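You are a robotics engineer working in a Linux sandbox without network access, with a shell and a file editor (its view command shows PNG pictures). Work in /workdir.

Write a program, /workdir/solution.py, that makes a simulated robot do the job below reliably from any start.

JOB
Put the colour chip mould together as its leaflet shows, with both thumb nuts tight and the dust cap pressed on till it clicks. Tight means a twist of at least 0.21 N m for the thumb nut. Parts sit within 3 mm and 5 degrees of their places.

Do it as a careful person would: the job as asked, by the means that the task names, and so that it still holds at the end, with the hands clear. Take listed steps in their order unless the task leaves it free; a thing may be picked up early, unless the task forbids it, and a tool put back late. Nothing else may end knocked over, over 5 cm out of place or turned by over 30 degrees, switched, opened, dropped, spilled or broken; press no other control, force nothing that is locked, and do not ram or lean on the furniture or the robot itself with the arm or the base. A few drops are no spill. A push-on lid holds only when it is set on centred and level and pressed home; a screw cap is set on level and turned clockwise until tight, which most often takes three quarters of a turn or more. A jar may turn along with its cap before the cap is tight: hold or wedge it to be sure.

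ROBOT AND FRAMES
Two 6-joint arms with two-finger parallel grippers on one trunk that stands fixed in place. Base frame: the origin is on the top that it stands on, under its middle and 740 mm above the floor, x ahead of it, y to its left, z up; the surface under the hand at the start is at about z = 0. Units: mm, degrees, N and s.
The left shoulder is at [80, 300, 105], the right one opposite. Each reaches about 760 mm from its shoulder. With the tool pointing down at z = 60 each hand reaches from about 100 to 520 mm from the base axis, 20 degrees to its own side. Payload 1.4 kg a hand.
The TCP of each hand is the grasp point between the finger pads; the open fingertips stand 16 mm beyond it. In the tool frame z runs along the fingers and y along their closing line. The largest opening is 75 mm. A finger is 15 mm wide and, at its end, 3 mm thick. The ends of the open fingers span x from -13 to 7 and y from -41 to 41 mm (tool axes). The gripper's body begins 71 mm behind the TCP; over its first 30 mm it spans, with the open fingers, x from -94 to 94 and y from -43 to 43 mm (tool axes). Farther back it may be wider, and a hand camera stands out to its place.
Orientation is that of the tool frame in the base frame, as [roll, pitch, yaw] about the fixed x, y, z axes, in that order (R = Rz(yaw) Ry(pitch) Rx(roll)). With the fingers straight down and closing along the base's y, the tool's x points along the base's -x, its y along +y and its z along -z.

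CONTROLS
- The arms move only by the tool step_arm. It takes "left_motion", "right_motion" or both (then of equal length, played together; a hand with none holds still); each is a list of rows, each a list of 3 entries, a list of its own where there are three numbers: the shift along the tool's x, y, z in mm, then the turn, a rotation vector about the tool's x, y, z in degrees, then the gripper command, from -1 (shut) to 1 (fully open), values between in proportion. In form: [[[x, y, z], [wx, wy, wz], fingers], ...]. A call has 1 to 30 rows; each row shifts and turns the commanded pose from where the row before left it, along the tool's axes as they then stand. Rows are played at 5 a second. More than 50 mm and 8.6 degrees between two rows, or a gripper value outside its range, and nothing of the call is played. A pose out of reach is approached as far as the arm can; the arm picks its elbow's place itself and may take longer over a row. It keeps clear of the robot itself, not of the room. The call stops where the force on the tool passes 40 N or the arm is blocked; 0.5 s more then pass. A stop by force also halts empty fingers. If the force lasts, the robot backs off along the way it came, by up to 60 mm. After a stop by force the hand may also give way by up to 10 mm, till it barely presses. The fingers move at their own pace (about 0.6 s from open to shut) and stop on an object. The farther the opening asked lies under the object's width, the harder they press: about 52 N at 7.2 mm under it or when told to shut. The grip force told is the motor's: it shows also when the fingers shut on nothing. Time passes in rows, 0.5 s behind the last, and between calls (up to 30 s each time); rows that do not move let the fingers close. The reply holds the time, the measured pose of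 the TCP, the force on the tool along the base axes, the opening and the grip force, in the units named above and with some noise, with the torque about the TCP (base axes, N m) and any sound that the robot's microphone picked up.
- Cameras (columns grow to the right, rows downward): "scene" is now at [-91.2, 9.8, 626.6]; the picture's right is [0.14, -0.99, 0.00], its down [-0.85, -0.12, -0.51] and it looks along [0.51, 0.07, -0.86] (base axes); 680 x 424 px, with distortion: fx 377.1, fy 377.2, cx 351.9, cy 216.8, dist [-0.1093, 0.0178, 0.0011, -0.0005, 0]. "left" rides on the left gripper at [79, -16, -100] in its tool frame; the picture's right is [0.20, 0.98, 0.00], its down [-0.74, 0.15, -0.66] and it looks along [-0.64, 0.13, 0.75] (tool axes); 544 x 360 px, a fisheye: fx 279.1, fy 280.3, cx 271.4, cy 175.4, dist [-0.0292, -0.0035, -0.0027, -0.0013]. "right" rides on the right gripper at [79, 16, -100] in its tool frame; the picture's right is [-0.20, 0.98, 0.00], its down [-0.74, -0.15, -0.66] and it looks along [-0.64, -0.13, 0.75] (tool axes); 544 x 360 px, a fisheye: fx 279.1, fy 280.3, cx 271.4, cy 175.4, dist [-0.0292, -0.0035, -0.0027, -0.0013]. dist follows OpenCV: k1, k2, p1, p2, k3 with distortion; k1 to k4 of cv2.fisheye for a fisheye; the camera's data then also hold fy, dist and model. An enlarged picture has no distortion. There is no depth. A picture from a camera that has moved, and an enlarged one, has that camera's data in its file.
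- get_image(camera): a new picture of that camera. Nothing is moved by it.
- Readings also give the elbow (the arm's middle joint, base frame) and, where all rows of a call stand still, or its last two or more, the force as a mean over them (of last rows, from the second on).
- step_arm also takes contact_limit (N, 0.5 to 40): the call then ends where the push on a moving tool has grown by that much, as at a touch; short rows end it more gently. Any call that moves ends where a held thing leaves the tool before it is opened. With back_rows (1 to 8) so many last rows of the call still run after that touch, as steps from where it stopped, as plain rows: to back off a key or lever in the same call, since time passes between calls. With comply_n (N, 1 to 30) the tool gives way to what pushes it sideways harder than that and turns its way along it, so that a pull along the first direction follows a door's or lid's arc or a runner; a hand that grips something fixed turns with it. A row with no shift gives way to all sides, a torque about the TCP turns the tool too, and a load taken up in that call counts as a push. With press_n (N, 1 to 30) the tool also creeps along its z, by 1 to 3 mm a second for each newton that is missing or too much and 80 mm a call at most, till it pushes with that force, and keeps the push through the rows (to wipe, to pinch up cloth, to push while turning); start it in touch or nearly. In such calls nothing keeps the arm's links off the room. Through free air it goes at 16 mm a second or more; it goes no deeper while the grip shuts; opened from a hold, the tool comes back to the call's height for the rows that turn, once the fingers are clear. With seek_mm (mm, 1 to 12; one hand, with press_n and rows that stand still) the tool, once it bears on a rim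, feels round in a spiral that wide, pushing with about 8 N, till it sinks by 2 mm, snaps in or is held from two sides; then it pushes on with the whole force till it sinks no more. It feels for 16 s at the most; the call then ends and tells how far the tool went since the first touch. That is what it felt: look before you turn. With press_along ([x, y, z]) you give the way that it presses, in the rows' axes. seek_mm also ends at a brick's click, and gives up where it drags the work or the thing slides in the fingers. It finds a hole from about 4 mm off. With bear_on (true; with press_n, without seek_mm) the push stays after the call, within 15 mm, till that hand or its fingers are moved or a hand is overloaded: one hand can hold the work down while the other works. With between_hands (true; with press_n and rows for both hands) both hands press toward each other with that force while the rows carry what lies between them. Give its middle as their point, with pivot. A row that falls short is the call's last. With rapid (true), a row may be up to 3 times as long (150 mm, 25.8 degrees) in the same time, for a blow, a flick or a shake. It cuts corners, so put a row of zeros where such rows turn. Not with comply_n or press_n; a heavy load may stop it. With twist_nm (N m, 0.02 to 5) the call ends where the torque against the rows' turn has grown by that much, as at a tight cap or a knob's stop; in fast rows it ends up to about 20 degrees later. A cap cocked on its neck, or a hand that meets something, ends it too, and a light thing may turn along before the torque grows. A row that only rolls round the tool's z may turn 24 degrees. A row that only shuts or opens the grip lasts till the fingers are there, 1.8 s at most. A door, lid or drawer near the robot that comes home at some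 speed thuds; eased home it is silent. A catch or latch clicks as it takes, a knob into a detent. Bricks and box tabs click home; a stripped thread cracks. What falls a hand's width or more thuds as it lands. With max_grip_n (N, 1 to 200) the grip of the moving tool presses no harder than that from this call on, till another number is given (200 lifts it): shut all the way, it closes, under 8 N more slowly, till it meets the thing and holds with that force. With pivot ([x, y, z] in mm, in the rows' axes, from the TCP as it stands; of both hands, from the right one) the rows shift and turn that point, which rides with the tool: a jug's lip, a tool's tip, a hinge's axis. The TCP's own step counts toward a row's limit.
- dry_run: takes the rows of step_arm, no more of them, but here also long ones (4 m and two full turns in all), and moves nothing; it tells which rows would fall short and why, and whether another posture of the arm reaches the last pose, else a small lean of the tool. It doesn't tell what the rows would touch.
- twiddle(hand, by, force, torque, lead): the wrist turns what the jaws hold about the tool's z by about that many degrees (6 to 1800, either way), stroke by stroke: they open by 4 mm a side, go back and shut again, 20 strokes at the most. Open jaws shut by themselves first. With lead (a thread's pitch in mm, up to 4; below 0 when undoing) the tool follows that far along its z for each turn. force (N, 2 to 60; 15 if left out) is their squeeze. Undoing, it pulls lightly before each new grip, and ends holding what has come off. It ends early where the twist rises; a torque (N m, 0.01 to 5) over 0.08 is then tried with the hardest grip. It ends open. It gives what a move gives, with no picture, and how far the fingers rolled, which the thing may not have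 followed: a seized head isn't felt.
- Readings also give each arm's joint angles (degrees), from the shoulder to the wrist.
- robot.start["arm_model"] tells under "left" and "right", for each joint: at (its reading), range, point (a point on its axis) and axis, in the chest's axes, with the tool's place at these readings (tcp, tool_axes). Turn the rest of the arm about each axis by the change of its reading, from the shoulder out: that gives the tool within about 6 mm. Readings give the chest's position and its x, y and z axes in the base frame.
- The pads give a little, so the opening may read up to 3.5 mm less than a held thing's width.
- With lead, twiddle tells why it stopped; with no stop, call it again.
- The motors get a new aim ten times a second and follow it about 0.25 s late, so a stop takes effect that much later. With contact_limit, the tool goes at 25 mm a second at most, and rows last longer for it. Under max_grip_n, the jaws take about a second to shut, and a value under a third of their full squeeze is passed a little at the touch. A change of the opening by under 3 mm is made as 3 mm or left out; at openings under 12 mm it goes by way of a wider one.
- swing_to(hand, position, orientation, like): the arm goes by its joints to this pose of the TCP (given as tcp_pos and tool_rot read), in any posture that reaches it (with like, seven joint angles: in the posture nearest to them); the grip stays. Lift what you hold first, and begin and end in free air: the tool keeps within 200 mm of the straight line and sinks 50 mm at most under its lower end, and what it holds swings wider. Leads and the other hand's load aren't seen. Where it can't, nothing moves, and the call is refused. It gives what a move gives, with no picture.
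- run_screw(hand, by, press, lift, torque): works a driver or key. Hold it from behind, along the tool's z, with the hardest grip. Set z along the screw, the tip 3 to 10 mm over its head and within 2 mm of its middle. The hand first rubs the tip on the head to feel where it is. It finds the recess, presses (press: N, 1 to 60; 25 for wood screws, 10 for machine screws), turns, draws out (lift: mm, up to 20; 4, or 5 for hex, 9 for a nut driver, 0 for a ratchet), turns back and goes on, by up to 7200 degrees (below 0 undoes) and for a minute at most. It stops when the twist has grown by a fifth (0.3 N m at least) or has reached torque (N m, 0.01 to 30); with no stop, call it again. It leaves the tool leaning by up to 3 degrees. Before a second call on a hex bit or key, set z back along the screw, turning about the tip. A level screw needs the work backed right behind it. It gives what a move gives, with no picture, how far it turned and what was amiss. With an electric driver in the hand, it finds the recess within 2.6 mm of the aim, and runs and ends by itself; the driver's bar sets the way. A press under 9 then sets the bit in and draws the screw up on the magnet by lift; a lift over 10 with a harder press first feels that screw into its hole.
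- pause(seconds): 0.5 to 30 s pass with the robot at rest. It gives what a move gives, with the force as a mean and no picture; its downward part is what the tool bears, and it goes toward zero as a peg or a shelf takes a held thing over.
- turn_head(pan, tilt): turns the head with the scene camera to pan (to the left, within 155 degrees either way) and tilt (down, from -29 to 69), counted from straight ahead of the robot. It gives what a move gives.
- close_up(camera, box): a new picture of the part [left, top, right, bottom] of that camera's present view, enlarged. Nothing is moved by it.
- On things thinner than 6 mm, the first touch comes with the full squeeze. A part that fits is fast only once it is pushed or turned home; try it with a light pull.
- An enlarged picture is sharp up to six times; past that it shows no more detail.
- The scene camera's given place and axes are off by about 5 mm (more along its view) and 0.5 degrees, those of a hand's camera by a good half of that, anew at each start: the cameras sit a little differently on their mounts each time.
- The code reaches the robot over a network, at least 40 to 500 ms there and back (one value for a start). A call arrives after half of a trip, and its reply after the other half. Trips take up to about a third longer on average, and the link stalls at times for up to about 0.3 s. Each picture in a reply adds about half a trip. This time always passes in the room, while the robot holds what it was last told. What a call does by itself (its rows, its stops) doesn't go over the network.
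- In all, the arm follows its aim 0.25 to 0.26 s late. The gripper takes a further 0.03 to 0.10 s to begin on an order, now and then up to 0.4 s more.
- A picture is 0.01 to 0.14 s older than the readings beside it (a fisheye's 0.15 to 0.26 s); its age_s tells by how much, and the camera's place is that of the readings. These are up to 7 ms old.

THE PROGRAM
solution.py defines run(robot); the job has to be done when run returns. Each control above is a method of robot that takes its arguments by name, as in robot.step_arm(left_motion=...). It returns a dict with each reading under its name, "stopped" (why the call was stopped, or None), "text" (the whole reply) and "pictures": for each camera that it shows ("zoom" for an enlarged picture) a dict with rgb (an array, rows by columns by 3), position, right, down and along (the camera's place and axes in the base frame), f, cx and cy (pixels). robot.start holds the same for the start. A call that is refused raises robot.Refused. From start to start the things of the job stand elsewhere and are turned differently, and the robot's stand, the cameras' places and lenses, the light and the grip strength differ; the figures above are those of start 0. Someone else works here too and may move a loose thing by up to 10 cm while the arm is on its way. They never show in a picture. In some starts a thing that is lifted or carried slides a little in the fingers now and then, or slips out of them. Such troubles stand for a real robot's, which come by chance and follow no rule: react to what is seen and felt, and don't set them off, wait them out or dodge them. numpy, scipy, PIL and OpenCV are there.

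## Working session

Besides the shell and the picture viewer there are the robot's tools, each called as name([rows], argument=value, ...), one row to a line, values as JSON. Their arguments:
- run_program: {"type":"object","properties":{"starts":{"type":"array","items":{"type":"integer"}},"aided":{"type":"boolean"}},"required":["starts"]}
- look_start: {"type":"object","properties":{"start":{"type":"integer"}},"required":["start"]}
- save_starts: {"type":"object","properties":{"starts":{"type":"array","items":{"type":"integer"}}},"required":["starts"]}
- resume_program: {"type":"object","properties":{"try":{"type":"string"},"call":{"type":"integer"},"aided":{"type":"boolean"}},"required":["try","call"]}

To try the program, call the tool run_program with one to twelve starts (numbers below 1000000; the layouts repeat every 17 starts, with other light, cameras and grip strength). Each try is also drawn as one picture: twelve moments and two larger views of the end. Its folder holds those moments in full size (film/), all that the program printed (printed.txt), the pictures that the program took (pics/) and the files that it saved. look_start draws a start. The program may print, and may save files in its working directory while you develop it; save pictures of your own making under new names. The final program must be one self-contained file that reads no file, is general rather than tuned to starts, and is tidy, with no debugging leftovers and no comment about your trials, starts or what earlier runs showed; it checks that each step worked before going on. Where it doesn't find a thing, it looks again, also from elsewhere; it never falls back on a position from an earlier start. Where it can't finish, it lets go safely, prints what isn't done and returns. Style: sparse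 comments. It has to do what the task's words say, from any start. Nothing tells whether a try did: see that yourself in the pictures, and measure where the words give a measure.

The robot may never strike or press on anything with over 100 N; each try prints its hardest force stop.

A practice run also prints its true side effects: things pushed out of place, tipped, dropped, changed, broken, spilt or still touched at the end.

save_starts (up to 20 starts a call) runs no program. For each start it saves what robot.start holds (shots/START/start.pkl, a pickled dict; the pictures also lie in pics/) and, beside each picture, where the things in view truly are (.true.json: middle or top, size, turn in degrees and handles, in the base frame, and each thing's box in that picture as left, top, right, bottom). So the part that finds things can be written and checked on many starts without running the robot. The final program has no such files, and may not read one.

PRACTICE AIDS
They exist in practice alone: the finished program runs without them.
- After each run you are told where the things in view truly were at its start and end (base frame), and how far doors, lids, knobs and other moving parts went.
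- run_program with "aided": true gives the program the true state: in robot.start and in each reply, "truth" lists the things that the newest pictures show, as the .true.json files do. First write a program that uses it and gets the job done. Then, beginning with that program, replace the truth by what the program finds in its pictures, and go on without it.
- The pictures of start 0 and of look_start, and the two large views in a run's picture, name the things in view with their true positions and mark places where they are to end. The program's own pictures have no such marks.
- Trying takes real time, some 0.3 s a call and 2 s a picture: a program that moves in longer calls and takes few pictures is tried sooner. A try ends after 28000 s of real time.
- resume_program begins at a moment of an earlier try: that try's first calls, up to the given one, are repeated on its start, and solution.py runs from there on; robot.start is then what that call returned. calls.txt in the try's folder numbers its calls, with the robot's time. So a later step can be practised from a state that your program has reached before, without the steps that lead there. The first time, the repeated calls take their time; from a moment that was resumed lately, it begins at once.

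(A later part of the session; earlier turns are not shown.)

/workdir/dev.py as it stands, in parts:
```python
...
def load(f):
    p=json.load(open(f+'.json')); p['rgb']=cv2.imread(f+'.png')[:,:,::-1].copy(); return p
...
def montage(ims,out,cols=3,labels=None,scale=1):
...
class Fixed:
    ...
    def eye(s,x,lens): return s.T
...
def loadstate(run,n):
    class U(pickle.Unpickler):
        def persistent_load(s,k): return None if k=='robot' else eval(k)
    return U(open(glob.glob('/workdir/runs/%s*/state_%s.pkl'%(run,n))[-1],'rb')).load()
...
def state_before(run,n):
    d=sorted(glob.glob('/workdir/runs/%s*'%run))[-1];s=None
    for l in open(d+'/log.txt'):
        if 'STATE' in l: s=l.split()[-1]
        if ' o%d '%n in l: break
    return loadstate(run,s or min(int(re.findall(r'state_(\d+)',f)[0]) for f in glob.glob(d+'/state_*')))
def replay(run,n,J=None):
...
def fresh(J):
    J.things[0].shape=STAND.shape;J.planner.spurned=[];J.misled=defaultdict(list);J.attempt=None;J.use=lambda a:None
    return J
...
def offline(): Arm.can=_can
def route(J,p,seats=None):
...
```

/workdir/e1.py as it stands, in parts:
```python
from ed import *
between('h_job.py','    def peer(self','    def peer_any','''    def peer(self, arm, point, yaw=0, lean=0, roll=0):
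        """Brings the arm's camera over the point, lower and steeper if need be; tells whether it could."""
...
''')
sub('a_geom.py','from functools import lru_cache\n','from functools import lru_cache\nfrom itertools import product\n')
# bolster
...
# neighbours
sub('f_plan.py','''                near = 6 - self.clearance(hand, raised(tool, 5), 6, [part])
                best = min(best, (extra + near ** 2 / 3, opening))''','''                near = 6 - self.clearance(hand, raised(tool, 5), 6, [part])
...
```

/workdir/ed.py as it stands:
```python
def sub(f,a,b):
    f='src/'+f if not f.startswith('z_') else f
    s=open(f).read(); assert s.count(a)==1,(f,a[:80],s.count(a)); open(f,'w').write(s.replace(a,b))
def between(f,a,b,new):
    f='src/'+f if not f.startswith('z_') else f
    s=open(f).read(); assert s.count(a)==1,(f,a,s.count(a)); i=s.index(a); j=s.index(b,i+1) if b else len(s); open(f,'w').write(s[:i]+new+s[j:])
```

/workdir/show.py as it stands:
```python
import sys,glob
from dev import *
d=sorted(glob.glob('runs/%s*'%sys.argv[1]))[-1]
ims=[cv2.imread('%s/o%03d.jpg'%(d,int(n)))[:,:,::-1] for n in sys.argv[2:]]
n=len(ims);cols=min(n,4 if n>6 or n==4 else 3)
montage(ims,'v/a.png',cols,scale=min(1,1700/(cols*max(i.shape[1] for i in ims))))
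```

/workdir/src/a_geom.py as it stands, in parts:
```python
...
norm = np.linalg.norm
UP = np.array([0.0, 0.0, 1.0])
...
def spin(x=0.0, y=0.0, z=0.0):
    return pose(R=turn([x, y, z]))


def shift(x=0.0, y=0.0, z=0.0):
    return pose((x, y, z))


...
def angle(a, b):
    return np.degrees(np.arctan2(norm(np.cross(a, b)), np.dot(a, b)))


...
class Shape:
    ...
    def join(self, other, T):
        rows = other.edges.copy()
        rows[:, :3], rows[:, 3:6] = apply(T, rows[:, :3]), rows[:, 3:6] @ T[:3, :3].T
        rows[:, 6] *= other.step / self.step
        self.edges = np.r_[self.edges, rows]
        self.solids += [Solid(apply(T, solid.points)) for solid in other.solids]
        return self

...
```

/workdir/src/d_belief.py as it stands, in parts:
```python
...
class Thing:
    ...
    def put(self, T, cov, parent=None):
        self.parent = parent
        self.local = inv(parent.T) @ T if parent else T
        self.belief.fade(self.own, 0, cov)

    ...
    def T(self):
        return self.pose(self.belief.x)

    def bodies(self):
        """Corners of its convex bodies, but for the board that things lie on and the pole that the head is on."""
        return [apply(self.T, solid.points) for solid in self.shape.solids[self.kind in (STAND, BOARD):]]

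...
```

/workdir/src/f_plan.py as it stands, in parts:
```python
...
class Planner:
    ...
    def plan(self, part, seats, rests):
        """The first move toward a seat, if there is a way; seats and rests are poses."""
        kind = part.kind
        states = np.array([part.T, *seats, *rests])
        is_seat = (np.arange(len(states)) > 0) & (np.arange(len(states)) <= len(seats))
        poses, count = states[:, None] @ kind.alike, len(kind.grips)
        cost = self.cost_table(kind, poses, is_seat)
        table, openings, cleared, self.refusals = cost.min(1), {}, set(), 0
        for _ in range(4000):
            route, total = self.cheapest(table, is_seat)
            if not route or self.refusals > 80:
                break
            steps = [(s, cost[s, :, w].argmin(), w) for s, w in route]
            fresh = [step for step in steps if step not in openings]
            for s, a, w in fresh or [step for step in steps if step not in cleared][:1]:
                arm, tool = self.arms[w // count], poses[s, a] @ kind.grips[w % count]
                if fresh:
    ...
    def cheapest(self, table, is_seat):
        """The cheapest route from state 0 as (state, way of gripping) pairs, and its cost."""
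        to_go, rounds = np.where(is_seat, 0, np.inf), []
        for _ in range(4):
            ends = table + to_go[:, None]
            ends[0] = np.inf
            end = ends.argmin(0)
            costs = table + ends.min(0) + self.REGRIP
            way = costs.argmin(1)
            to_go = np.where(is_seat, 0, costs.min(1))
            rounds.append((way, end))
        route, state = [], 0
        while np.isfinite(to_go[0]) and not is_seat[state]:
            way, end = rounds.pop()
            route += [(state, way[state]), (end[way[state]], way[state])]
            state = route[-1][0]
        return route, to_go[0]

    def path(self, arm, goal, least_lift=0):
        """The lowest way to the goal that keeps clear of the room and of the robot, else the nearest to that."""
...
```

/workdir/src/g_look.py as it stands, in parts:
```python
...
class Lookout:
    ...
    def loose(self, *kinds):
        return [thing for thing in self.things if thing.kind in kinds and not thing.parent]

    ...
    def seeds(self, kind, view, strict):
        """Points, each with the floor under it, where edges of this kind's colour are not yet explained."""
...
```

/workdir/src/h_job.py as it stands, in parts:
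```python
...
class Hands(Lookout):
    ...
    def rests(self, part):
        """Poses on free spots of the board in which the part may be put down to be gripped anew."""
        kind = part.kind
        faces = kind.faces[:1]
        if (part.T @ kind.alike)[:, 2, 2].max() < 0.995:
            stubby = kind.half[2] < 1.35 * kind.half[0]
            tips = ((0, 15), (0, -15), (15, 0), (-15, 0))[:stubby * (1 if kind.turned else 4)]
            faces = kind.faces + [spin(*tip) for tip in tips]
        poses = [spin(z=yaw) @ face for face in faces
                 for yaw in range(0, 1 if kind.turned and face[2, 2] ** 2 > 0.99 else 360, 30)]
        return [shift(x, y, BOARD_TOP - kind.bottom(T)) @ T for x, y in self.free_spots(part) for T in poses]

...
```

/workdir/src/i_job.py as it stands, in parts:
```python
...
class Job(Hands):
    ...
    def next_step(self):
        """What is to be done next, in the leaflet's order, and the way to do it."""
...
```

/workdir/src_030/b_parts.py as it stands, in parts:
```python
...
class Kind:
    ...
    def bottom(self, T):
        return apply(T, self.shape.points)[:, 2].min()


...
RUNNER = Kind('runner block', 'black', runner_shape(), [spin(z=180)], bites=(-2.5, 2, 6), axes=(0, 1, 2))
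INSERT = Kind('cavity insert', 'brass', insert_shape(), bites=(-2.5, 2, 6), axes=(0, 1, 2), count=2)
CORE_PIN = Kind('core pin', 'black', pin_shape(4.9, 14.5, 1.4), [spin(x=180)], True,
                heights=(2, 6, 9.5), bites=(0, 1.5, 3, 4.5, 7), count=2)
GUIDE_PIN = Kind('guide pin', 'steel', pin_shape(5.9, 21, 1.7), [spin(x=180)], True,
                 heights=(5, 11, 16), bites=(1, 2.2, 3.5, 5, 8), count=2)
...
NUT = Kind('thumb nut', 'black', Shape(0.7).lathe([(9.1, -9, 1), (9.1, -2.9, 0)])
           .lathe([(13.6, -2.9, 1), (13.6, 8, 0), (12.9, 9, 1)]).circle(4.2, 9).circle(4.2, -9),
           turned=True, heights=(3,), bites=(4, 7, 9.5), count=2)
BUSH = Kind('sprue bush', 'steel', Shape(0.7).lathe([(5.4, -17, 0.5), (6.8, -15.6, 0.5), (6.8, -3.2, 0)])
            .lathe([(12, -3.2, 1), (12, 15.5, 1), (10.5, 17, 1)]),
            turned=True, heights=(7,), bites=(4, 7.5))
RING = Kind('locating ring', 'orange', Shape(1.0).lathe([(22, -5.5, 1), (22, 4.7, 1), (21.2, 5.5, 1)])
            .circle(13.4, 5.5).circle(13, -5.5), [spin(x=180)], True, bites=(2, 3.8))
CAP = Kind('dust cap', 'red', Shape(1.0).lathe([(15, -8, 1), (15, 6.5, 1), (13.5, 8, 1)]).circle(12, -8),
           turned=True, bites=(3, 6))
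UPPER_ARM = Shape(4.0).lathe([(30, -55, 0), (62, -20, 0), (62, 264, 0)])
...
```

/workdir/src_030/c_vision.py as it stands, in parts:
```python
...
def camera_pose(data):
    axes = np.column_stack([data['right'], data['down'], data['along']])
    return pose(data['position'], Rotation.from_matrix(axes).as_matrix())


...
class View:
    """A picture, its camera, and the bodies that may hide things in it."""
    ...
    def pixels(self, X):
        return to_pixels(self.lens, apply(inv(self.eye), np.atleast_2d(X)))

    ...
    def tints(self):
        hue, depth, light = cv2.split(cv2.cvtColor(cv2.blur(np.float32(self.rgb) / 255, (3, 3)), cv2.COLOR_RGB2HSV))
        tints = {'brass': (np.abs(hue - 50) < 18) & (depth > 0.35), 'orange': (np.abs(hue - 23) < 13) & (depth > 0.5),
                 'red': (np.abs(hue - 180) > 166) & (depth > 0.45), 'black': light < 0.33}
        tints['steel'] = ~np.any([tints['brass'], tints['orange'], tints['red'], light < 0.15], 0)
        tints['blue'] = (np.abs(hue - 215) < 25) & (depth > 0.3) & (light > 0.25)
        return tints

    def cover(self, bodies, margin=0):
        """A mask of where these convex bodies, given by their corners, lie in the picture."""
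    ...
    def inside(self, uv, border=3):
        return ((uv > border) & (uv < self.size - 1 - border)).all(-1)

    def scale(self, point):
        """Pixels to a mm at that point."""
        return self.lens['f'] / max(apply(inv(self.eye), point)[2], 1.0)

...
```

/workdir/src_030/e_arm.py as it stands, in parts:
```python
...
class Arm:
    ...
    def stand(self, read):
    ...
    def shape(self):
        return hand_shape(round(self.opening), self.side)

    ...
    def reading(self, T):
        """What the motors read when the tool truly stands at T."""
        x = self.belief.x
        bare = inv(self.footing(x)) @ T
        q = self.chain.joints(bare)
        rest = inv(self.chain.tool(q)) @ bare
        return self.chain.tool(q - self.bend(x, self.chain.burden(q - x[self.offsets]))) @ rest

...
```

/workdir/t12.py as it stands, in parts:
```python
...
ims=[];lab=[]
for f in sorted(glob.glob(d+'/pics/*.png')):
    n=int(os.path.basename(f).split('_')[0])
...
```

View /workdir/v/a.png

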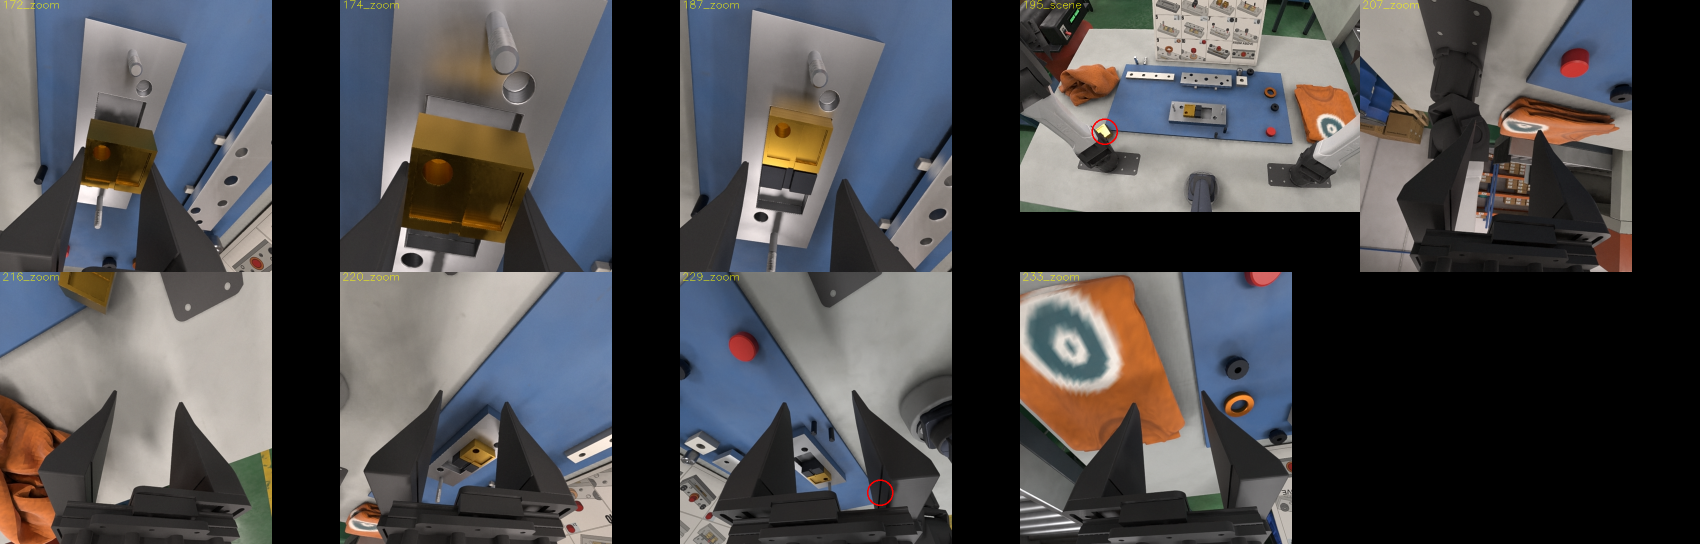

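```bash
cd /workdir && cat > t13.py <<'E'
from dev import *
out=[];lab=[]
for run,st,P in (('031_start95',163,(144,335,18)),('031_start87',159,(160,400,19))):
    d=glob.glob('runs/'+run)[0]
    J=fresh(loadstate(run,st))
    for arm in J.arms:
        aside = np.clip(J.board.T[1, 3] + 200 * arm.side, -300, 300)
        arm.stand(arm.reading(shift(60, 300 * arm.side) @ spin(z=np.degrees(np.arcsin(aside / 330))) @ shift(330, 0, 190) @ spin(y=160)))
    fs=sorted(glob.glob(d+'/pics/*.png'),key=lambda f:int(os.path.basename(f).split('_')[0]))
    k=0
    for f in fs:
        n=int(os.path.basename(f).split('_')[0])
        if n<st or 'zoom' not in f: continue
        p=load(f[:-4])
        if p['rgb'].shape[0]==p['rgb'].shape[1] and norm(np.subtract(p['position'],(-90,0,620)))>100: continue
        v=View(p,J.head)
        if v.inside(v.pixels(np.array(P,float)),20).all():
            m=v.cover([b for a in J.arms for b in a.bodies()]+J.things[0].bodies(),3*v.scale(np.array(P,float)))
            im=v.rgb.copy();im[m,2]=255;im2=v.rgb.copy();im2[v.tints['brass']]=(0,255,0)
            out+=[im,im2];lab+=[n,n];k+=1
            u=v.pixels(np.array(P,float))[0].astype(int);print(run,n,v.rgb[u[1],u[0]],J.seeds(INSERT,v,True))
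            if k==2: break
montage(out,'v/a.png',4,lab,scale=.6)
E
python3 t13.py
```

```text
031_start95 198 [254 255 190] []
031_start95 298 [253 253 190] []
031_start87 189 [141 152 162] []
031_start87 190 [142 153 164] []
```

View /workdir/v/a.png

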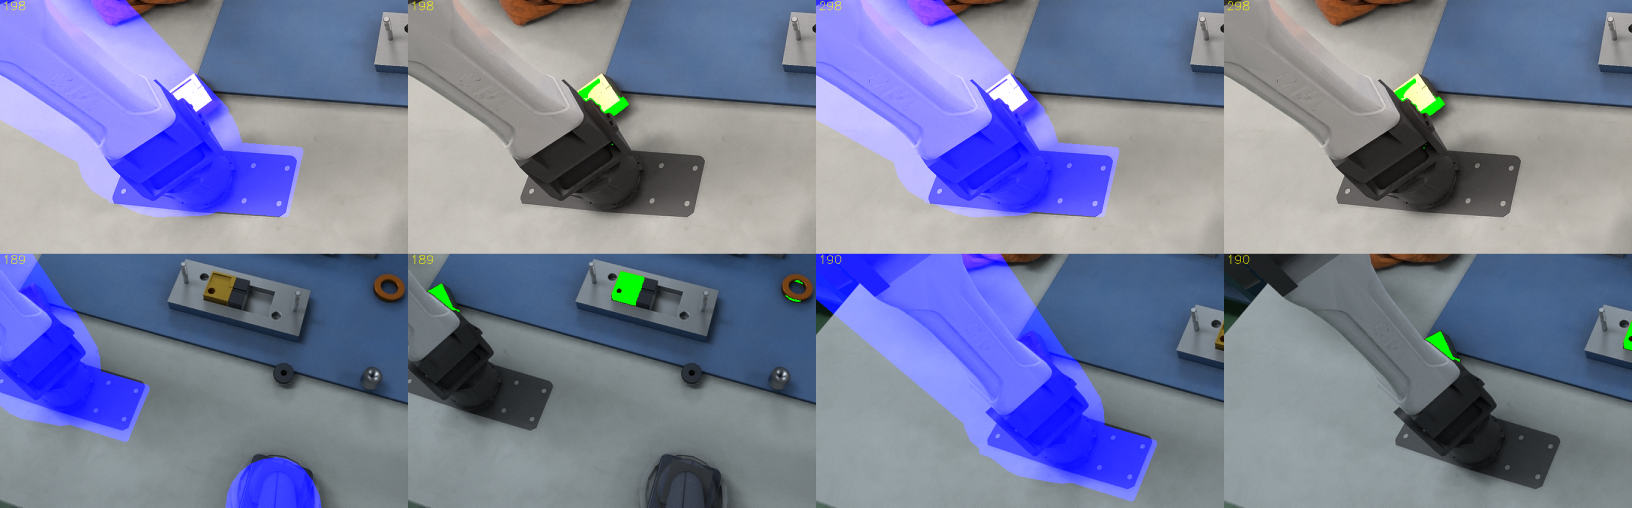

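```bash
cd /workdir && awk '$1>=1619 && $1<=1960' runs/031_start92/log.txt | cut -c1-190 | grep -v "  go \|  grip"; grep -h "plan.*thumb nut\|thumb nut score" runs/030_start75/log.txt | cut -c1-190 | head -30
```

```text
 1619   o169 top plate score 0.88 seen 439 sur 8 d [-0.4  1.  -0.4] [0.1 0.4 0.3] at [249.6 -86.6  50.4] TRUE [246 -85  51] t0 y-90.0
 1619   o170 bolster score 0.85 seen 265 sur 3 d [-0.1 -0.1  0.6] [ 0.  -0.1 -0. ] at [249.  -87.4  30.2] TRUE [245 -85  42] t0 y-90.0
 1619   o171 thumb nut score 0.76 seen 156 sur 1 d [-0.7 -0.2  2. ] [ 0.1 -1.  -0. ] at [ 247.9 -167.6   75.2] TRUE [ 245 -165   74] t0 y-152.0
 1619 INSTALLED thumb nut [ -0.   -0.   -0.1  -0.    0.  150. ] clock 839.1 call 574
 1619 STATE setting in the thumb nut 574
 1620 plan thumb nut right cost 53.2 from [ 455.1 -431.1   19.7] z [ 0.4  4.9 -8.7] to [215.6 180.   25.8] z [ 3.5  6.1 -7.1] seat None [39, 39]
 1626   o172 thumb nut score 0.38 seen 151 sur 18 d [-13.2   8.1  -4.8] [-0.7  0.6  3.6] at [ 442.3 -417.7    8.8] TRUE [ 460 -488    9] t180 y-44.0
 1627   o173 polish thumb nut 0.50 [ 444.6 -417.6   13. ] axis [ 0.1 10.  -0.2] TRUE [ 460 -488    9] t180 y-44.0
 1627 TROUBLE the thumb nut is not where it was call 578 in ['install', 'approach', 'inspect']
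 1659   o174 thumb nut score 0.80 seen 184 sur 0 d [ 4.7 -4.  -5.2] [-0. -0.  0.] at [ 464.6 -496.1    4.7] TRUE [ 460 -488    9] t180 y-44.0
 1659 scan thumb nut 10 [[461.0, -493.0, 9.0]]
 1660 plan NONE thumb nut [ 460.6 -492.8    9.4] [ -0.5   0.5 -10. ]
 1670   o175 thumb nut score 0.55 seen 185 sur 1 d [-1.3  0.7  0.7] [-1.3  0.8  0.1] at [ 459.3 -492.    10.1] TRUE [ 460 -488    9] t180 y-44.0
 1671   o176 polish thumb nut 0.55 [ 460.2 -492.5    8.9] axis [ -0.7   0.1 -10. ] TRUE [ 460 -488    9] t180 y-44.0
 1672   o177 thumb nut score 0.55 seen 189 sur 9 d [ 6.6 -3.  -8.9] [0.2 0.6 0.1] at [ 466.7 -495.4    0.1] TRUE [ 460 -488    9] t180 y-44.0
 1673 plan NONE thumb nut [ 464.2 -494.3    8.7] [ -0.  -0. -10.]
 1678   o178 thumb nut score 0.61 seen 190 sur 3 d [-0.1  3.3 -2. ] [-1.   1.1 -0. ] at [ 464.1 -491.     6.7] TRUE [ 460 -488    9] t180 y-44.0
 1682   o179 polish thumb nut 0.61 [ 463.5 -491.3    7.7] axis [ -0.3  -0.3 -10. ] TRUE [ 460 -488    9] t180 y-44.0
 1683   o180 thumb nut score 0.60 seen 188 sur 3 d [ 2.2  0.9 -3.7] [-0.6  0.6  0. ] at [ 464.9 -490.7    5.3] TRUE [ 460 -488    9] t180 y-44.0
 1683 plan NONE thumb nut [ 463.2 -491.3    9. ] [ -0.1  -0.1 -10. ]
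 1690   o181 thumb nut score 0.58 seen 191 sur 4 d [-2.5 -6.5 -1.8] [ 0.4 -0.3 -0.1] at [ 460.7 -497.8    7.2] TRUE [ 460 -488    9] t180 y-44.0
 1692   o182 polish thumb nut 0.58 [ 460.7 -497.6    7.4] axis [ -0.   0. -10.] TRUE [ 460 -488    9] t180 y-44.0
 1693   o183 thumb nut score 0.58 seen 189 sur 2 d [ 0.4 -1.  -1.6] [ 0.  -0.1 -0. ] at [ 460.8 -497.6    7.4] TRUE [ 460 -488    9] t180 y-44.0
 1694 plan NONE thumb nut [ 459.7 -495.9    9.2] [ -0.   0. -10.]
 1699   o184 thumb nut score 0.54 seen 187 sur 2 d [ 4.2  0.7 -3. ] [ 0.1  1.7 -0. ] at [ 463.8 -495.1    6.2] TRUE [ 460 -488    9] t180 y-44.0
 1700   o185 polish thumb nut 0.55 [ 459.1 -492.9   12.5] axis [ -0.7   0.2 -10. ] TRUE [ 460 -488    9] t180 y-44.0
 1701   o186 thumb nut score 0.55 seen 186 sur 1 d [ 3.6 -1.7 -4.5] [-1.2 -2.5  0. ] at [ 464.4 -495.4    5.4] TRUE [ 460 -488    9] t180 y-44.0
 1702 plan NONE thumb nut [ 462.  -494.3    8.7] [ -0.3  -0.  -10. ]
 1707   o187 thumb nut score 0.55 seen 187 sur 0 d [ 2.6 -0.1 -4.1] [ 0.3 -0.4 -0. ] at [ 464.6 -494.4    4.6] TRUE [ 460 -488    9] t180 y-44.0
 1708   o188 polish thumb nut 0.58 [ 460.  -492.2   10.9] axis [ -0.6   0.1 -10. ] TRUE [ 460 -488    9] t180 y-44.0
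 1709   o189 thumb nut score 0.56 seen 188 sur 2 d [ 3.8 -1.7 -5. ] [0.2 0.5 0. ] at [ 465.1 -494.6    4. ] TRUE [ 460 -488    9] t180 y-44.0
 1710 plan NONE thumb nut [ 463.  -493.7    8.8] [ -0.1   0.  -10. ]
 1710 TROUBLE the thumb nut is not where it was call 618 in ['install', 'approach']
 1744   o190 thumb nut score 0.80 seen 184 sur 0 d [ 4.7 -4.1 -5.2] [ 0. -0.  0.] at [ 463.1 -496.     4.7] TRUE [ 460 -488    9] t180 y-44.0
 1744 scan thumb nut 10 [[459.0, -493.0, 9.0]]
 1744 plan NONE thumb nut [ 459.  -492.7    9.4] [ -0.5   0.5 -10. ]
 1754   o191 thumb nut score 0.56 seen 185 sur 3 d [-0.8  1.   4.4] [-1.7  0.8  0.1] at [ 458.3 -491.7   13.8] TRUE [ 460 -488    9] t180 y-44.0
 1755   o192 polish thumb nut 0.56 [ 458.1 -491.6   14.1] axis [ -0.7   0.3 -10. ] TRUE [ 460 -488    9] t180 y-44.0
 1756   o193 thumb nut score 0.56 seen 184 sur 2 d [-2.7  1.3  4. ] [ 0.  -0.1 -0. ] at [ 458.2 -491.6   13.9] TRUE [ 460 -488    9] t180 y-44.0
 1758 plan NONE thumb nut [ 458.4 -491.7   13.7] [ -0.6   0.3 -10. ]
 1765   o194 thumb nut score 0.56 seen 189 sur 3 d [ 0.6 -1.4 -1.1] [-3.3 -0.1  0.2] at [ 459.  -493.1   12.6] TRUE [ 460 -488    9] t180 y-44.0
 1766   o195 polish thumb nut 0.61 [ 463.5 -491.5    5.5] axis [ -0.2  -0.2 -10. ] TRUE [ 460 -488    9] t180 y-44.0
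 1767   o196 thumb nut score 0.61 seen 190 sur 6 d [ 2.8  1.1 -4.7] [-0.3  0.8  0.1] at [ 464.3 -491.1    4.3] TRUE [ 460 -488    9] t180 y-44.0
 1767 plan NONE thumb nut [ 463.4 -492.     8.8] [ -0.1  -0.1 -10. ]
 1774   o197 thumb nut score 0.58 seen 192 sur 4 d [-3.  -6.5 -0.8] [ 0.6 -0.3 -0.1] at [ 460.4 -498.5    8. ] TRUE [ 460 -488    9] t180 y-44.0
 1776   o198 polish thumb nut 0.58 [ 460.4 -498.5    8. ] axis [ -0.    0.1 -10. ] TRUE [ 460 -488    9] t180 y-44.0
 1777   o199 thumb nut score 0.58 seen 189 sur 0 d [ 0.3 -0.9 -1.4] [ 0.1  0.  -0. ] at [ 460.5 -498.7    7.6] TRUE [ 460 -488    9] t180 y-44.0
 1777 plan NONE thumb nut [ 460.1 -497.7    9.1] [ -0.   0. -10.]
 1783   o200 thumb nut score 0.55 seen 186 sur 8 d [1.  3.7 1.7] [-0.3  2.6  0. ] at [ 461.1 -494.    10.7] TRUE [ 460 -488    9] t180 y-44.0
 1784   o201 polish thumb nut 0.56 [ 459.  -493.1   13.6] axis [ -0.6   0.2 -10. ] TRUE [ 460 -488    9] t180 y-44.0
 1785   o202 thumb nut score 0.55 seen 187 sur 2 d [ 3.1 -1.4 -3.6] [0.2 0.4 0. ] at [ 465.1 -495.8    5.4] TRUE [ 460 -488    9] t180 y-44.0
 1785 plan NONE thumb nut [ 464.  -495.3    8.8] [ -0.   0. -10.]
 1789   o203 thumb nut score 0.56 seen 188 sur 1 d [ 1.9 -0.2 -2.9] [-0.  0.  0.] at [ 465.9 -495.5    5.9] TRUE [ 460 -488    9] t180 y-44.0
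 1791   o204 polish thumb nut 0.56 [ 466.2 -495.6    5.5] axis [ -0.  -0. -10.] TRUE [ 460 -488    9] t180 y-44.0
 1791   o205 thumb nut score 0.55 seen 189 sur 1 d [ 1.9 -0.9 -2.9] [0.1 0.2 0. ] at [ 465.8 -495.4    6.1] TRUE [ 460 -488    9] t180 y-44.0
 1792 plan NONE thumb nut [ 464.4 -494.7    8.8] [ -0.   0. -10.]
 1792 TROUBLE the thumb nut is not where it was call 657 in ['install', 'approach']
 1832   o206 thumb nut score 0.80 seen 184 sur 0 d [ 4.4 -3.8 -4.9] [ 0. -0. -0.] at [ 462.5 -495.9    5. ] TRUE [ 460 -488    9] t180 y-44.0
 1832 scan thumb nut 11 [[459.0, -493.0, 9.0]]
 1832 plan NONE thumb nut [ 458.6 -492.7    9.4] [ -0.5   0.6 -10. ]
 1841   o207 thumb nut score 0.57 seen 185 sur 4 d [0.7 0.5 4. ] [-2.   0.7  0.1] at [ 459.4 -492.2   13.4] TRUE [ 460 -488    9] t180 y-44.0
 1843   o208 polish thumb nut 0.57 [ 459.4 -492.2   13.4] axis [ -0.6   0.2 -10. ] TRUE [ 460 -488    9] t180 y-44.0
 1844   o209 thumb nut score 0.58 seen 186 sur 2 d [ 3.4 -1.5 -3.9] [0.1 0.5 0. ] at [ 465.7 -495.1    5.1] TRUE [ 460 -488    9] t180 y-44.0
 1845 plan NONE thumb nut [ 464.3 -494.5    8.9] [ -0.  -0. -10.]
 1850   o210 thumb nut score 0.63 seen 190 sur 2 d [-0.1  3.6 -1.7] [-1.   0.3  0. ] at [ 464.2 -490.8    7.2] TRUE [ 460 -488    9] t180 y-44.0
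 1851   o211 polish thumb nut 0.63 [ 464.2 -490.8    7.2] axis [ -0.1  -0.2 -10. ] TRUE [ 460 -488    9] t180 y-44.0
 1852   o212 thumb nut score 0.63 seen 189 sur 2 d [ 1.1  0.5 -2. ] [-0.5  0.5  0. ] at [ 464.3 -490.8    7. ] TRUE [ 460 -488    9] t180 y-44.0
 1853 plan NONE thumb nut [ 463.4 -491.1    9.1] [ -0.1  -0.1 -10. ]
 1859   o213 thumb nut score 0.59 seen 190 sur 5 d [-3.7 -7.3 -0.9] [ 0.7 -0.3 -0.1] at [ 459.6 -498.4    8.2] TRUE [ 460 -488    9] t180 y-44.0
 1860   o214 polish thumb nut 0.59 [ 459.7 -498.6    8. ] axis [ -0.   0. -10.] TRUE [ 460 -488    9] t180 y-44.0
 1861   o215 thumb nut score 0.59 seen 190 sur 1 d [ 0.2 -0.7 -1.1] [ 0.2  0.  -0. ] at [ 459.7 -498.6    7.9] TRUE [ 460 -488    9] t180 y-44.0
 1862 plan NONE thumb nut [ 459.2 -497.7    9.1] [ -0.   0. -10.]
 1867   o216 thumb nut score 0.56 seen 187 sur 3 d [ 4.9  2.3 -1.6] [-0.  1. -0.] at [ 464.1 -495.4    7.6] TRUE [ 460 -488    9] t180 y-44.0
 1868   o217 polish thumb nut 0.57 [ 465.2 -495.8    6.1] axis [ -0.1   0.  -10. ] TRUE [ 460 -488    9] t180 y-44.0
 1870   o218 thumb nut score 0.57 seen 187 sur 1 d [ 1.9 -0.9 -2.8] [0.1 0.3 0. ] at [ 465.2 -495.8    6.2] TRUE [ 460 -488    9] t180 y-44.0
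 1871 plan NONE thumb nut [ 464.2 -495.3    8.9] [ -0.   0. -10.]
 1875   o219 thumb nut score 0.55 seen 188 sur 0 d [ 0.9  0.3 -1.9] [ 0.1  0.3 -0. ] at [ 465.1 -495.     7. ] TRUE [ 460 -488    9] t180 y-44.0
 1877   o220 polish thumb nut 0.55 [ 465.1 -495.     7. ] axis [ -0.1   0.  -10. ] TRUE [ 460 -488    9] t180 y-44.0
 1878   o221 thumb nut score 0.55 seen 188 sur 0 d [ 1.5 -0.7 -2.3] [0.1 0.2 0. ] at [ 465.3 -495.     6.7] TRUE [ 460 -488    9] t180 y-44.0
 1878 TROUBLE the thumb nut is not where it was call 697 in ['install', 'approach', 'inspect']
 1909   o222 thumb nut score 0.73 seen 186 sur 4 d [ 5.2 -4.5 -5.7] [0.3 0.7 0. ] at [ 463.7 -497.3    3.3] TRUE [ 460 -488    9] t180 y-44.0
 1909 scan thumb nut 9 [[459.0, -493.0, 9.0]]
 1909 plan NONE thumb nut [ 459.1 -493.4    9. ] [ -0.1   0.1 -10. ]
 1918   o223 thumb nut score 0.56 seen 186 sur 1 d [ 5.2 -1.2 -1.7] [-0.4  0.4  0. ] at [ 464.3 -494.7    7.3] TRUE [ 460 -488    9] t180 y-44.0
 1919   o224 polish thumb nut 0.57 [ 460.4 -492.8   12.4] axis [ -0.5   0.  -10. ] TRUE [ 460 -488    9] t180 y-44.0
 1920   o225 thumb nut score 0.58 seen 187 sur 1 d [ 2.7 -1.2 -3.2] [0.  0.2 0. ] at [ 465.4 -495.1    5.8] TRUE [ 460 -488    9] t180 y-44.0
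 1921 plan NONE thumb nut [ 464.  -494.4    8.9] [ -0.  -0. -10.]
 1926   o226 thumb nut score 0.60 seen 189 sur 2 d [-0.4  3.5 -1.4] [-1.   0.6  0. ] at [ 463.6 -490.9    7.5] TRUE [ 460 -488    9] t180 y-44.0
 1928   o227 polish thumb nut 0.60 [ 463.6 -490.9    7.5] axis [ -0.1  -0.2 -10. ] TRUE [ 460 -488    9] t180 y-44.0
 1929   o228 thumb nut score 0.59 seen 188 sur 1 d [ 1.4  0.6 -2.4] [-0.3  0.4  0. ] at [ 464.1 -490.6    6.6] TRUE [ 460 -488    9] t180 y-44.0
 1930 plan NONE thumb nut [ 463.  -491.1    9. ] [ -0.  -0. -10.]
 1937   o229 thumb nut score 0.58 seen 190 sur 5 d [-3.2 -7.7 -1. ] [ 0.1 -0.4 -0.1] at [ 459.8 -498.8    7.9] TRUE [ 460 -488    9] t180 y-44.0
 1938   o230 polish thumb nut 0.58 [ 459.8 -498.8    7.9] axis [  0.  -0. -10.] TRUE [ 460 -488    9] t180 y-44.0
 1939   o231 thumb nut score 0.59 seen 189 sur 0 d [ 0.2 -0.7 -1.1] [-0.1 -0.2  0. ] at [ 459.9 -498.8    7.9] TRUE [ 460 -488    9] t180 y-44.0
 1940 plan NONE thumb nut [ 459.2 -497.6    9.1] [  0.  -0. -10.]
 1946   o232 thumb nut score 0.55 seen 189 sur 2 d [ 4.6  1.4 -2.3] [ 0.1  0.7 -0. ] at [ 463.7 -496.2    6.8] TRUE [ 460 -488    9] t180 y-44.0
 1947   o233 polish thumb nut 0.55 [ 459.2 -494.1   12.8] axis [ -0.5   0.1 -10. ] TRUE [ 460 -488    9] t180 y-44.0
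 1948   o234 thumb nut score 0.55 seen 187 sur 1 d [ 2.4 -1.  -2.7] [0.1 0.3 0. ] at [ 464.1 -496.3    6.3] TRUE [ 460 -488    9] t180 y-44.0
 1949 plan NONE thumb nut [ 462.9 -495.8    8.9] [ -0.   0. -10.]
 1954   o235 thumb nut score 0.55 seen 188 sur 0 d [ 2.   0.9 -2.2] [0.3 0.1 0. ] at [ 465.  -494.9    6.7] TRUE [ 460 -488    9] t180 y-44.0
 1955   o236 polish thumb nut 0.56 [ 464.5 -494.7    7.3] axis [ -0.1   0.1 -10. ] TRUE [ 460 -488    9] t180 y-44.0
 1956   o237 thumb nut score 0.55 seen 190 sur 0 d [ 1.6 -0.7 -2.3] [ 0.2  0.2 -0. ] at [ 465.  -494.9    6.7] TRUE [ 460 -488    9] t180 y-44.0
 1957 plan NONE thumb nut [ 463.8 -494.4    8.9] [ -0.   0. -10.]
 1957 TROUBLE the thumb nut is not where it was call 735 in ['install', 'approach']
  355   o9 thumb nut score 0.80 seen 157 sur 7 d [-1.6  1.   3.3] [-1.  -0.5  0. ] at [ 179.4 -155.    20.3] TRUE [ 174 -153   17] t0 y-55.0
  356   o10 thumb nut score 0.78 seen 172 sur 1 d [-1.8  1.3  1.9] [-0.5  0.  -0.3] at [ 460.7 -423.5   15.5] TRUE [ 453 -421   14] t90 y178.0
 2057 plan thumb nut right cost 20.0 from [ 178.7 -155.    29.2] z [  0.1  -0.1 -10. ] to [ 247.9 -167.7   86.6] z [ -0.  -0. -10.] seat 1 [39, 39]
 2059 plan thumb nut right cost 66.3 from [ 457.7 -427.3   20.1] z [ -0.   -0.1 -10. ] to [ 365.6 -351.6   28.1] z [  0.  -0. -10.] seat None [39, 39]
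 2067   o189 thumb nut score 0.71 seen 155 sur 0 d [-0.6 -1.5  1.7] [-0.4  0.2 -0. ] at [ 177.6 -155.9   18.9] TRUE [ 174 -153   17] t0 y-55.0
 2069   o191 thumb nut score 0.70 seen 156 sur 2 d [ 0.4 -0.7  1.7] [-0.7 -0.1  0. ] at [ 177.5 -155.7   18.7] TRUE [ 174 -153   17] t0 y-55.0
 2072 plan thumb nut right cost 19.4 from [ 178.  -155.4   30. ] z [  0.   -0.1 -10. ] to [ 247.9 -167.7   86.5] z [ -0.  -0. -10.] seat 1 [39, 39]
 2076   o192 thumb nut score 0.74 seen 154 sur 1 d [ 0.4 -1.   0.9] [ 0.   0.1 -0. ] at [ 177.8 -155.8   19. ] TRUE [ 174 -153   17] t0 y-55.0
 2087   o193 thumb nut score 0.70 seen 137 sur 2 d [-0.6  1.1 -0.4] [ 0.8  1.1 -0. ] at [ 175.3 -158.    59.8] TRUE [ 172 -156   59] t1 y-56.0
 2101   o194 thumb nut score 0.79 seen 129 sur 6 d [ 1.4  0.1 -1.8] [ 0.1 -0.5  0. ] at [ 249.4 -167.6  106.5] TRUE [ 243 -167  108] t1 y-171.0
 2109   o197 thumb nut score 0.64 seen 133 sur 1 d [-0.6 -0.1  1. ] [0.1 0.  0. ] at [ 248.8 -167.7   93.1] TRUE [ 243 -167   94] t1 y-171.0
 2134   o202 thumb nut score 0.73 seen 156 sur 2 d [-0.5 -0.1  2. ] [ 0.4 -0.9 -0. ] at [ 249.7 -166.5   75.8] TRUE [ 245 -165   74] t0 y-170.0
 2135 plan thumb nut right cost 66.1 from [ 457.8 -425.3   20.1] z [ -0.   -0.1 -10. ] to [ 365.5 -353.6   28.1] z [ -0.   0. -10.] seat None [39, 39]
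 2145   o203 thumb nut score 0.67 seen 167 sur 4 d [-2.2 -3.7 -1. ] [-2.5  0.3  2.2] at [ 455.7 -427.    12.6] TRUE [ 453 -421   14] t90 y178.0
 2148   o205 thumb nut score 0.64 seen 168 sur 22 d [-0.2 -0.7 -1.5] [-2.   0.1 -0.5] at [ 455.7 -427.2   12.1] TRUE [ 453 -421   14] t90 y178.0
 2149 plan thumb nut right cost 54.2 from [ 455.5 -431.2   19.6] z [ 0.2  4.8 -8.8] to [213.9 180.6  25.8] z [ 3.5  6.1 -7.1] seat None [39, 39]
 2156   o206 thumb nut score 0.68 seen 152 sur 3 d [0.9 1.2 2.6] [ 0.4 -0.2  0. ] at [ 456.7 -424.8   15.9] TRUE [ 453 -421   14] t90 y178.0
 2158   o208 thumb nut score 0.68 seen 152 sur 0 d [-0.5 -0.  -1. ] [-0.1  0.  -0.2] at [ 456.  -425.1   12.6] TRUE [ 453 -421   14] t90 y178.0
 2159 plan thumb nut right cost 65.5 from [ 456.1 -426.9   20. ] z [ -0.  -0. -10.] to [ 365.4 -353.6   28.1] z [ -0.   0. -10.] seat None [39, 39]
 2169   o209 thumb nut score 0.63 seen 167 sur 1 d [ 0.4  0.2 -1. ] [-2.1  0.1  0.7] at [ 456.5 -424.7   12.5] TRUE [ 453 -421   14] t90 y178.0
 2172   o211 thumb nut score 0.63 seen 167 sur 12 d [-0.9 -0.5 -1.1] [-1.5  0.1  0.2] at [ 455.8 -424.7   12.5] TRUE [ 453 -421   14] t90 y178.0
 2173 plan thumb nut right cost 65.1 from [ 455.8 -425.3   20. ] z [ -0.   -0.2 -10. ] to [ 365.4 -353.7   28.1] z [ -0.   0. -10.] seat None [39, 39]
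 2180   o212 thumb nut score 0.68 seen 170 sur 4 d [ 0.6 -1.4 -0.9] [-0.4  0.  -1. ] at [ 456.5 -424.8   12.5] TRUE [ 453 -421   14] t90 y178.0
 2189   o213 thumb nut score 0.66 seen 141 sur 7 d [-0.8 -1.1 -3.7] [ 0.6 -0.   0.4] at [ 456.2 -426.7   47.6] TRUE [ 454 -420   51] t90 y179.0
 2205   o214 thumb nut score 0.64 seen 141 sur 2 d [ 0.3  1.2 -1.6] [-0.4  0.   0.1] at [ 363.4 -356.1   47.1] TRUE [ 362 -358   52] t91 y5.0
 2219 plan thumb nut right cost 47.8 from [ 365.1 -349.2   26.4] z [-0.  -5.  -8.7] to [213.  179.1  27.6] z [ 3.5  6.1 -7.1] seat None [39, 39]
 2226   o215 thumb nut score 0.73 seen 151 sur 15 d [-9.2 -5.5  5.2] [ 0.8 -0.  -0.6] at [ 355.9 -361.4   23.4] TRUE [ 356 -358   22] t90 y-180.0
 2228   o217 thumb nut score 0.73 seen 151 sur 8 d [-0.1 -0.1  1.6] [ 0.7 -0.3  0. ] at [ 355.9 -361.4   23.2] TRUE [ 356 -358   22] t90 y-180.0
 2229 plan thumb nut right cost 47.1 from [ 355.2 -356.2   28.3] z [-0.  -4.9 -8.7] to [213.8 180.7  25.8] z [ 3.5  6.1 -7.1] seat None [39, 39]
 2234   o218 thumb nut score 0.70 seen 152 sur 2 d [ 0.1 -0.2  0.2] [ 0.2 -0.1  0.1] at [ 355.3 -361.7   22.4] TRUE [ 356 -358   22] t90 y-180.0
```

```bash
cd /workdir && cat > t14.py <<'E'
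from dev import *
import time
J=fresh(loadstate('031_start92',574));offline()
p=J.loose(NUT)[0]
for xy,z in (((460,-488),0),((400,-330),8),((330,100),8),((200,200),8)):
    p.put(shift(*xy,z+9)@spin(y=180),np.eye(6));route(J,p)
E
python3 t14.py; python3 show.py 031_start92 174 176 179
```

```text
thumb nut [ 460. -488.    9.] [ 0.  0. -1.] 0.5s asked 0
thumb nut [ 400. -330.   17.] [ 0.  0. -1.] 0.4s asked 0
thumb nut [330. 100.  17.] [ 0.  0. -1.] 0.4s asked 0
thumb nut [200. 200.  17.] [ 0.  0. -1.] 0.5s asked 0
```

View /workdir/v/a.png

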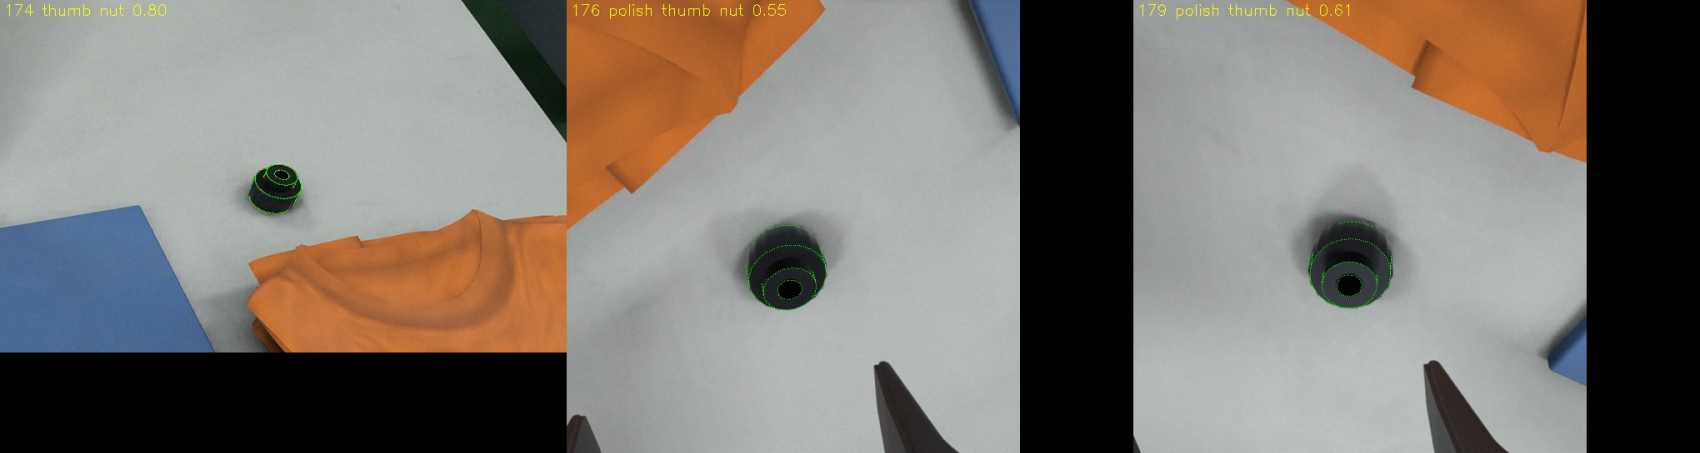

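```bash
cd /workdir && cat > t15.py <<'E'
from dev import *
import time,sys
offline()
run='031_start97'
S=sorted(int(re.findall(r'state_(\d+)',f)[0]) for f in glob.glob('runs/%s/state_*'%run))
def job_for(kind):
    for s in S:
        J=fresh(loadstate(run,s))
        n=J.next_step()
        if n and kind.name in n[0]: return J
def count(J):
    pl=J.planner;f=pl.cheapest
    def g(*a):
        r=f(*a);pl.last=r[0];return r
    pl.cheapest=g
for kind in (RUNNER,INSERT,CORE_PIN,GUIDE_PIN,NUT,BUSH,RING,CAP):
    if len(sys.argv)>1 and not any(w in kind.name for w in sys.argv[1:]): continue
    J=job_for(kind);p=J.loose(kind)[0];count(J)
    seats=[s for s in J.seats if s.kind is kind and not s.part]
    for fi,face in enumerate(kind.faces[1:]):
        out=[]
        for xy,z,yaw in (((440,-380),0,20),((320,-150),8,70),((330,150),8,140),((110,100),0,200),((480,-60),0,0)):
            T=spin(z=yaw)@face;p.put(shift(*xy,z-kind.bottom(T))@T,np.eye(6))
            t=time.time();m=J.plan(p,seats)
            out.append('NONE' if m is None else '%d:%3.0f tilt%3.0f %.0fs'%(len(J.planner.last)//2,m.cost,angle(m.goal[:3,2],UP),time.time()-t))
        print('%-14s'%kind.name,face[2,:3].round(),' | '.join(out),flush=True)
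E
python3 t15.py
```

```text
runner block   [-1.  0.  0.] 3: 67 tilt 90 3s | 2: 55 tilt 15 2s | 3: 66 tilt 90 3s | 3: 69 tilt 90 5s | 3: 69 tilt 90 3s
runner block   [-0.  0. -1.] 4: 91 tilt180 4s | 4: 90 tilt180 4s | 4: 91 tilt180 5s | 3: 75 tilt 90 3s | 4: 92 tilt180 5s
runner block   [0. 1. 0.] 3: 65 tilt 90 4s | 3: 64 tilt 90 4s | 2: 49 tilt 15 3s | 3: 65 tilt 90 4s | 2: 53 tilt 15 3s
cavity insert  [-1.  0.  0.] 3: 64 tilt 90 3s | 2: 49 tilt 15 2s | 2: 52 tilt 15 2s | 3: 67 tilt 90 4s | 3: 66 tilt 90 3s
cavity insert  [-0.  0. -1.] 4: 91 tilt180 8s | 4: 92 tilt180 8s | 4: 92 tilt180 8s | 3: 77 tilt 90 4s | 3: 77 tilt 90 4s
cavity insert  [0. 1. 0.] 3: 64 tilt 90 4s | 3: 64 tilt 90 4s | 2: 50 tilt 15 4s | 3: 64 tilt 90 4s | 3: 67 tilt 90 4s
cavity insert  [1. 0. 0.] 3: 64 tilt 90 3s | 2: 48 tilt 15 2s | 3: 65 tilt 90 4s | 2: 50 tilt 15 2s | 2: 48 tilt 15 3s
cavity insert  [ 0. -1.  0.] 2: 50 tilt 15 4s | 2: 49 tilt 15 4s | 2: 52 tilt 15 5s | 2: 51 tilt 15 4s | 3: 69 tilt 90 5s
core pin       [-1.  0.  0.] 3: 70 tilt 90 5s | 3: 71 tilt 90 5s | 3: 67 tilt 90 5s | 3: 71 tilt 90 5s | 3: 72 tilt 90 5s
guide pin      [-1.  0.  0.] 3: 66 tilt 90 3s | 2: 50 tilt  0 2s | 2: 49 tilt  0 2s | 2: 52 tilt  0 2s | 3: 68 tilt 90 3s
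thumb nut      [-1.  0.  0.] 3: 65 tilt 90 1s | 2: 47 tilt 15 1s | 2: 48 tilt 15 1s | 3: 69 tilt 90 2s | 3: 68 tilt 90 1s
thumb nut      [-0.  0. -1.] NONE | NONE | NONE | NONE | NONE
sprue bush     [-1.  0.  0.] 3: 61 tilt 90 1s | 2: 44 tilt  0 0s | 2: 45 tilt  0 0s | 3: 64 tilt 90 1s | 3: 66 tilt 90 1s
sprue bush     [-0.  0. -1.] NONE | NONE | NONE | NONE | NONE
locating ring  [-1.  0.  0.] 3: 64 tilt 90 1s | 2: 47 tilt 15 1s | 2: 48 tilt 15 1s | 2: 50 tilt 15 1s | 2: 48 tilt 15 1s
dust cap       [-1.  0.  0.] 3: 65 tilt 90 1s | 2: 48 tilt 15 1s | 2: 48 tilt 15 0s | 3: 66 tilt 90 1s | 3: 65 tilt 90 1s
dust cap       [-0.  0. -1.] NONE | NONE | NONE | NONE | NONE
```

```bash
cd /workdir && cat > e2.py <<'E'
from ed import *
sub('b_parts.py' if 'heights=(3,)' in open('src/b_parts.py').read() else 'a_geom.py','heights=(3,), bites=(4, 7, 9.5)','heights=(3, 0), bites=(4, 7, 9.5)')
sub('b_parts.py','heights=(7,), bites=(4, 7.5)','heights=(7, 2), bites=(4, 7.5)')
sub('b_parts.py','turned=True, bites=(3, 6))','turned=True, heights=(0, -3), bites=(3, 6))')
between('h_job.py','        kind = part.kind\n        faces = kind.faces[:1]','        poses = [spin(z=yaw)','''        kind = part.kind
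        faces, upright = kind.faces[:1], (part.T @ kind.alike)[:, 2, 2].max()
        if upright < 0.995:
            stubby = kind.half[2] < 1.35 * kind.half[0]
            tips = ((0, 15), (0, -15), (15, 0), (-15, 0))[:stubby * (1 if kind.turned else 4)]
            faces = kind.faces + [spin(*tip) for tip in tips] + [spin(y=97.5)] * (kind.turned and upright < -0.7)
''')
sub('h_job.py','"""Poses on free spots of the board in which the part may be put down to be gripped anew."""','"""Poses on free spots of the board to put the part down in; from the tipped ones it falls onto a face."""')
sub('f_plan.py','for _ in range(4):\n            ends','for _ in range(5):\n            ends')
E
python3 e2.py; python3 t15.py nut bush cap
```

```text
Traceback (most recent call last):
  File "/workdir/t15.py", line 24, in <module>
    t=time.time();m=J.plan(p,seats)
                    ~~~~~~^^^^^^^^^
  File "/workdir/src/h_job.py", line 111, in plan
    move = self.planner.plan(part, [seat.T for seat in seats], self.rests(part))
                                                               ~~~~~~~~~~^^^^^^
  File "/workdir/src/h_job.py", line 104, in rests
    faces = kind.faces + [spin(*tip) for tip in tips] + [spin(y=97.5)] * (kind.turned and upright < -0.7)
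                                                        ~~~~~~~~~~~~~~~^~~~~~~~~~~~~~~~~~~~~~~~~~~~~~~~~~
TypeError: can't multiply sequence by non-int of type 'numpy.bool'
```

```bash
cd /workdir && sed -i 's/\* (kind.turned and upright < -0.7)/* int(kind.turned and upright < -0.7)/' src/h_job.py; python3 t15.py nut bush cap
```

```text
thumb nut      [-1.  0.  0.] 3: 65 tilt 90 1s | 2: 47 tilt 15 1s | 2: 48 tilt 15 1s | 3: 69 tilt 90 3s | 3: 68 tilt 90 1s
thumb nut      [-0.  0. -1.] 4: 99 tilt180 3s | 3: 75 tilt 98 2s | 3: 75 tilt 98 2s | 3: 77 tilt 98 3s | 4:100 tilt180 3s
sprue bush     [-1.  0.  0.] 3: 61 tilt 90 1s | 2: 44 tilt  0 0s | 2: 45 tilt  0 0s | 3: 64 tilt 90 2s | 3: 65 tilt 90 1s
sprue bush     [-0.  0. -1.] 4: 85 tilt 98 1s | 4: 84 tilt 98 1s | 4: 83 tilt 98 1s | 4: 85 tilt 98 1s | 4: 85 tilt 98 1s
dust cap       [-1.  0.  0.] 3: 65 tilt 90 1s | 2: 48 tilt 15 1s | 2: 48 tilt 15 1s | 3: 66 tilt 90 2s | 3: 65 tilt 90 1s
dust cap       [-0.  0. -1.] 3: 74 tilt 98 2s | 3: 73 tilt 98 2s | 3: 73 tilt 98 2s | 3: 75 tilt 98 3s | 4: 95 tilt180 3s
```

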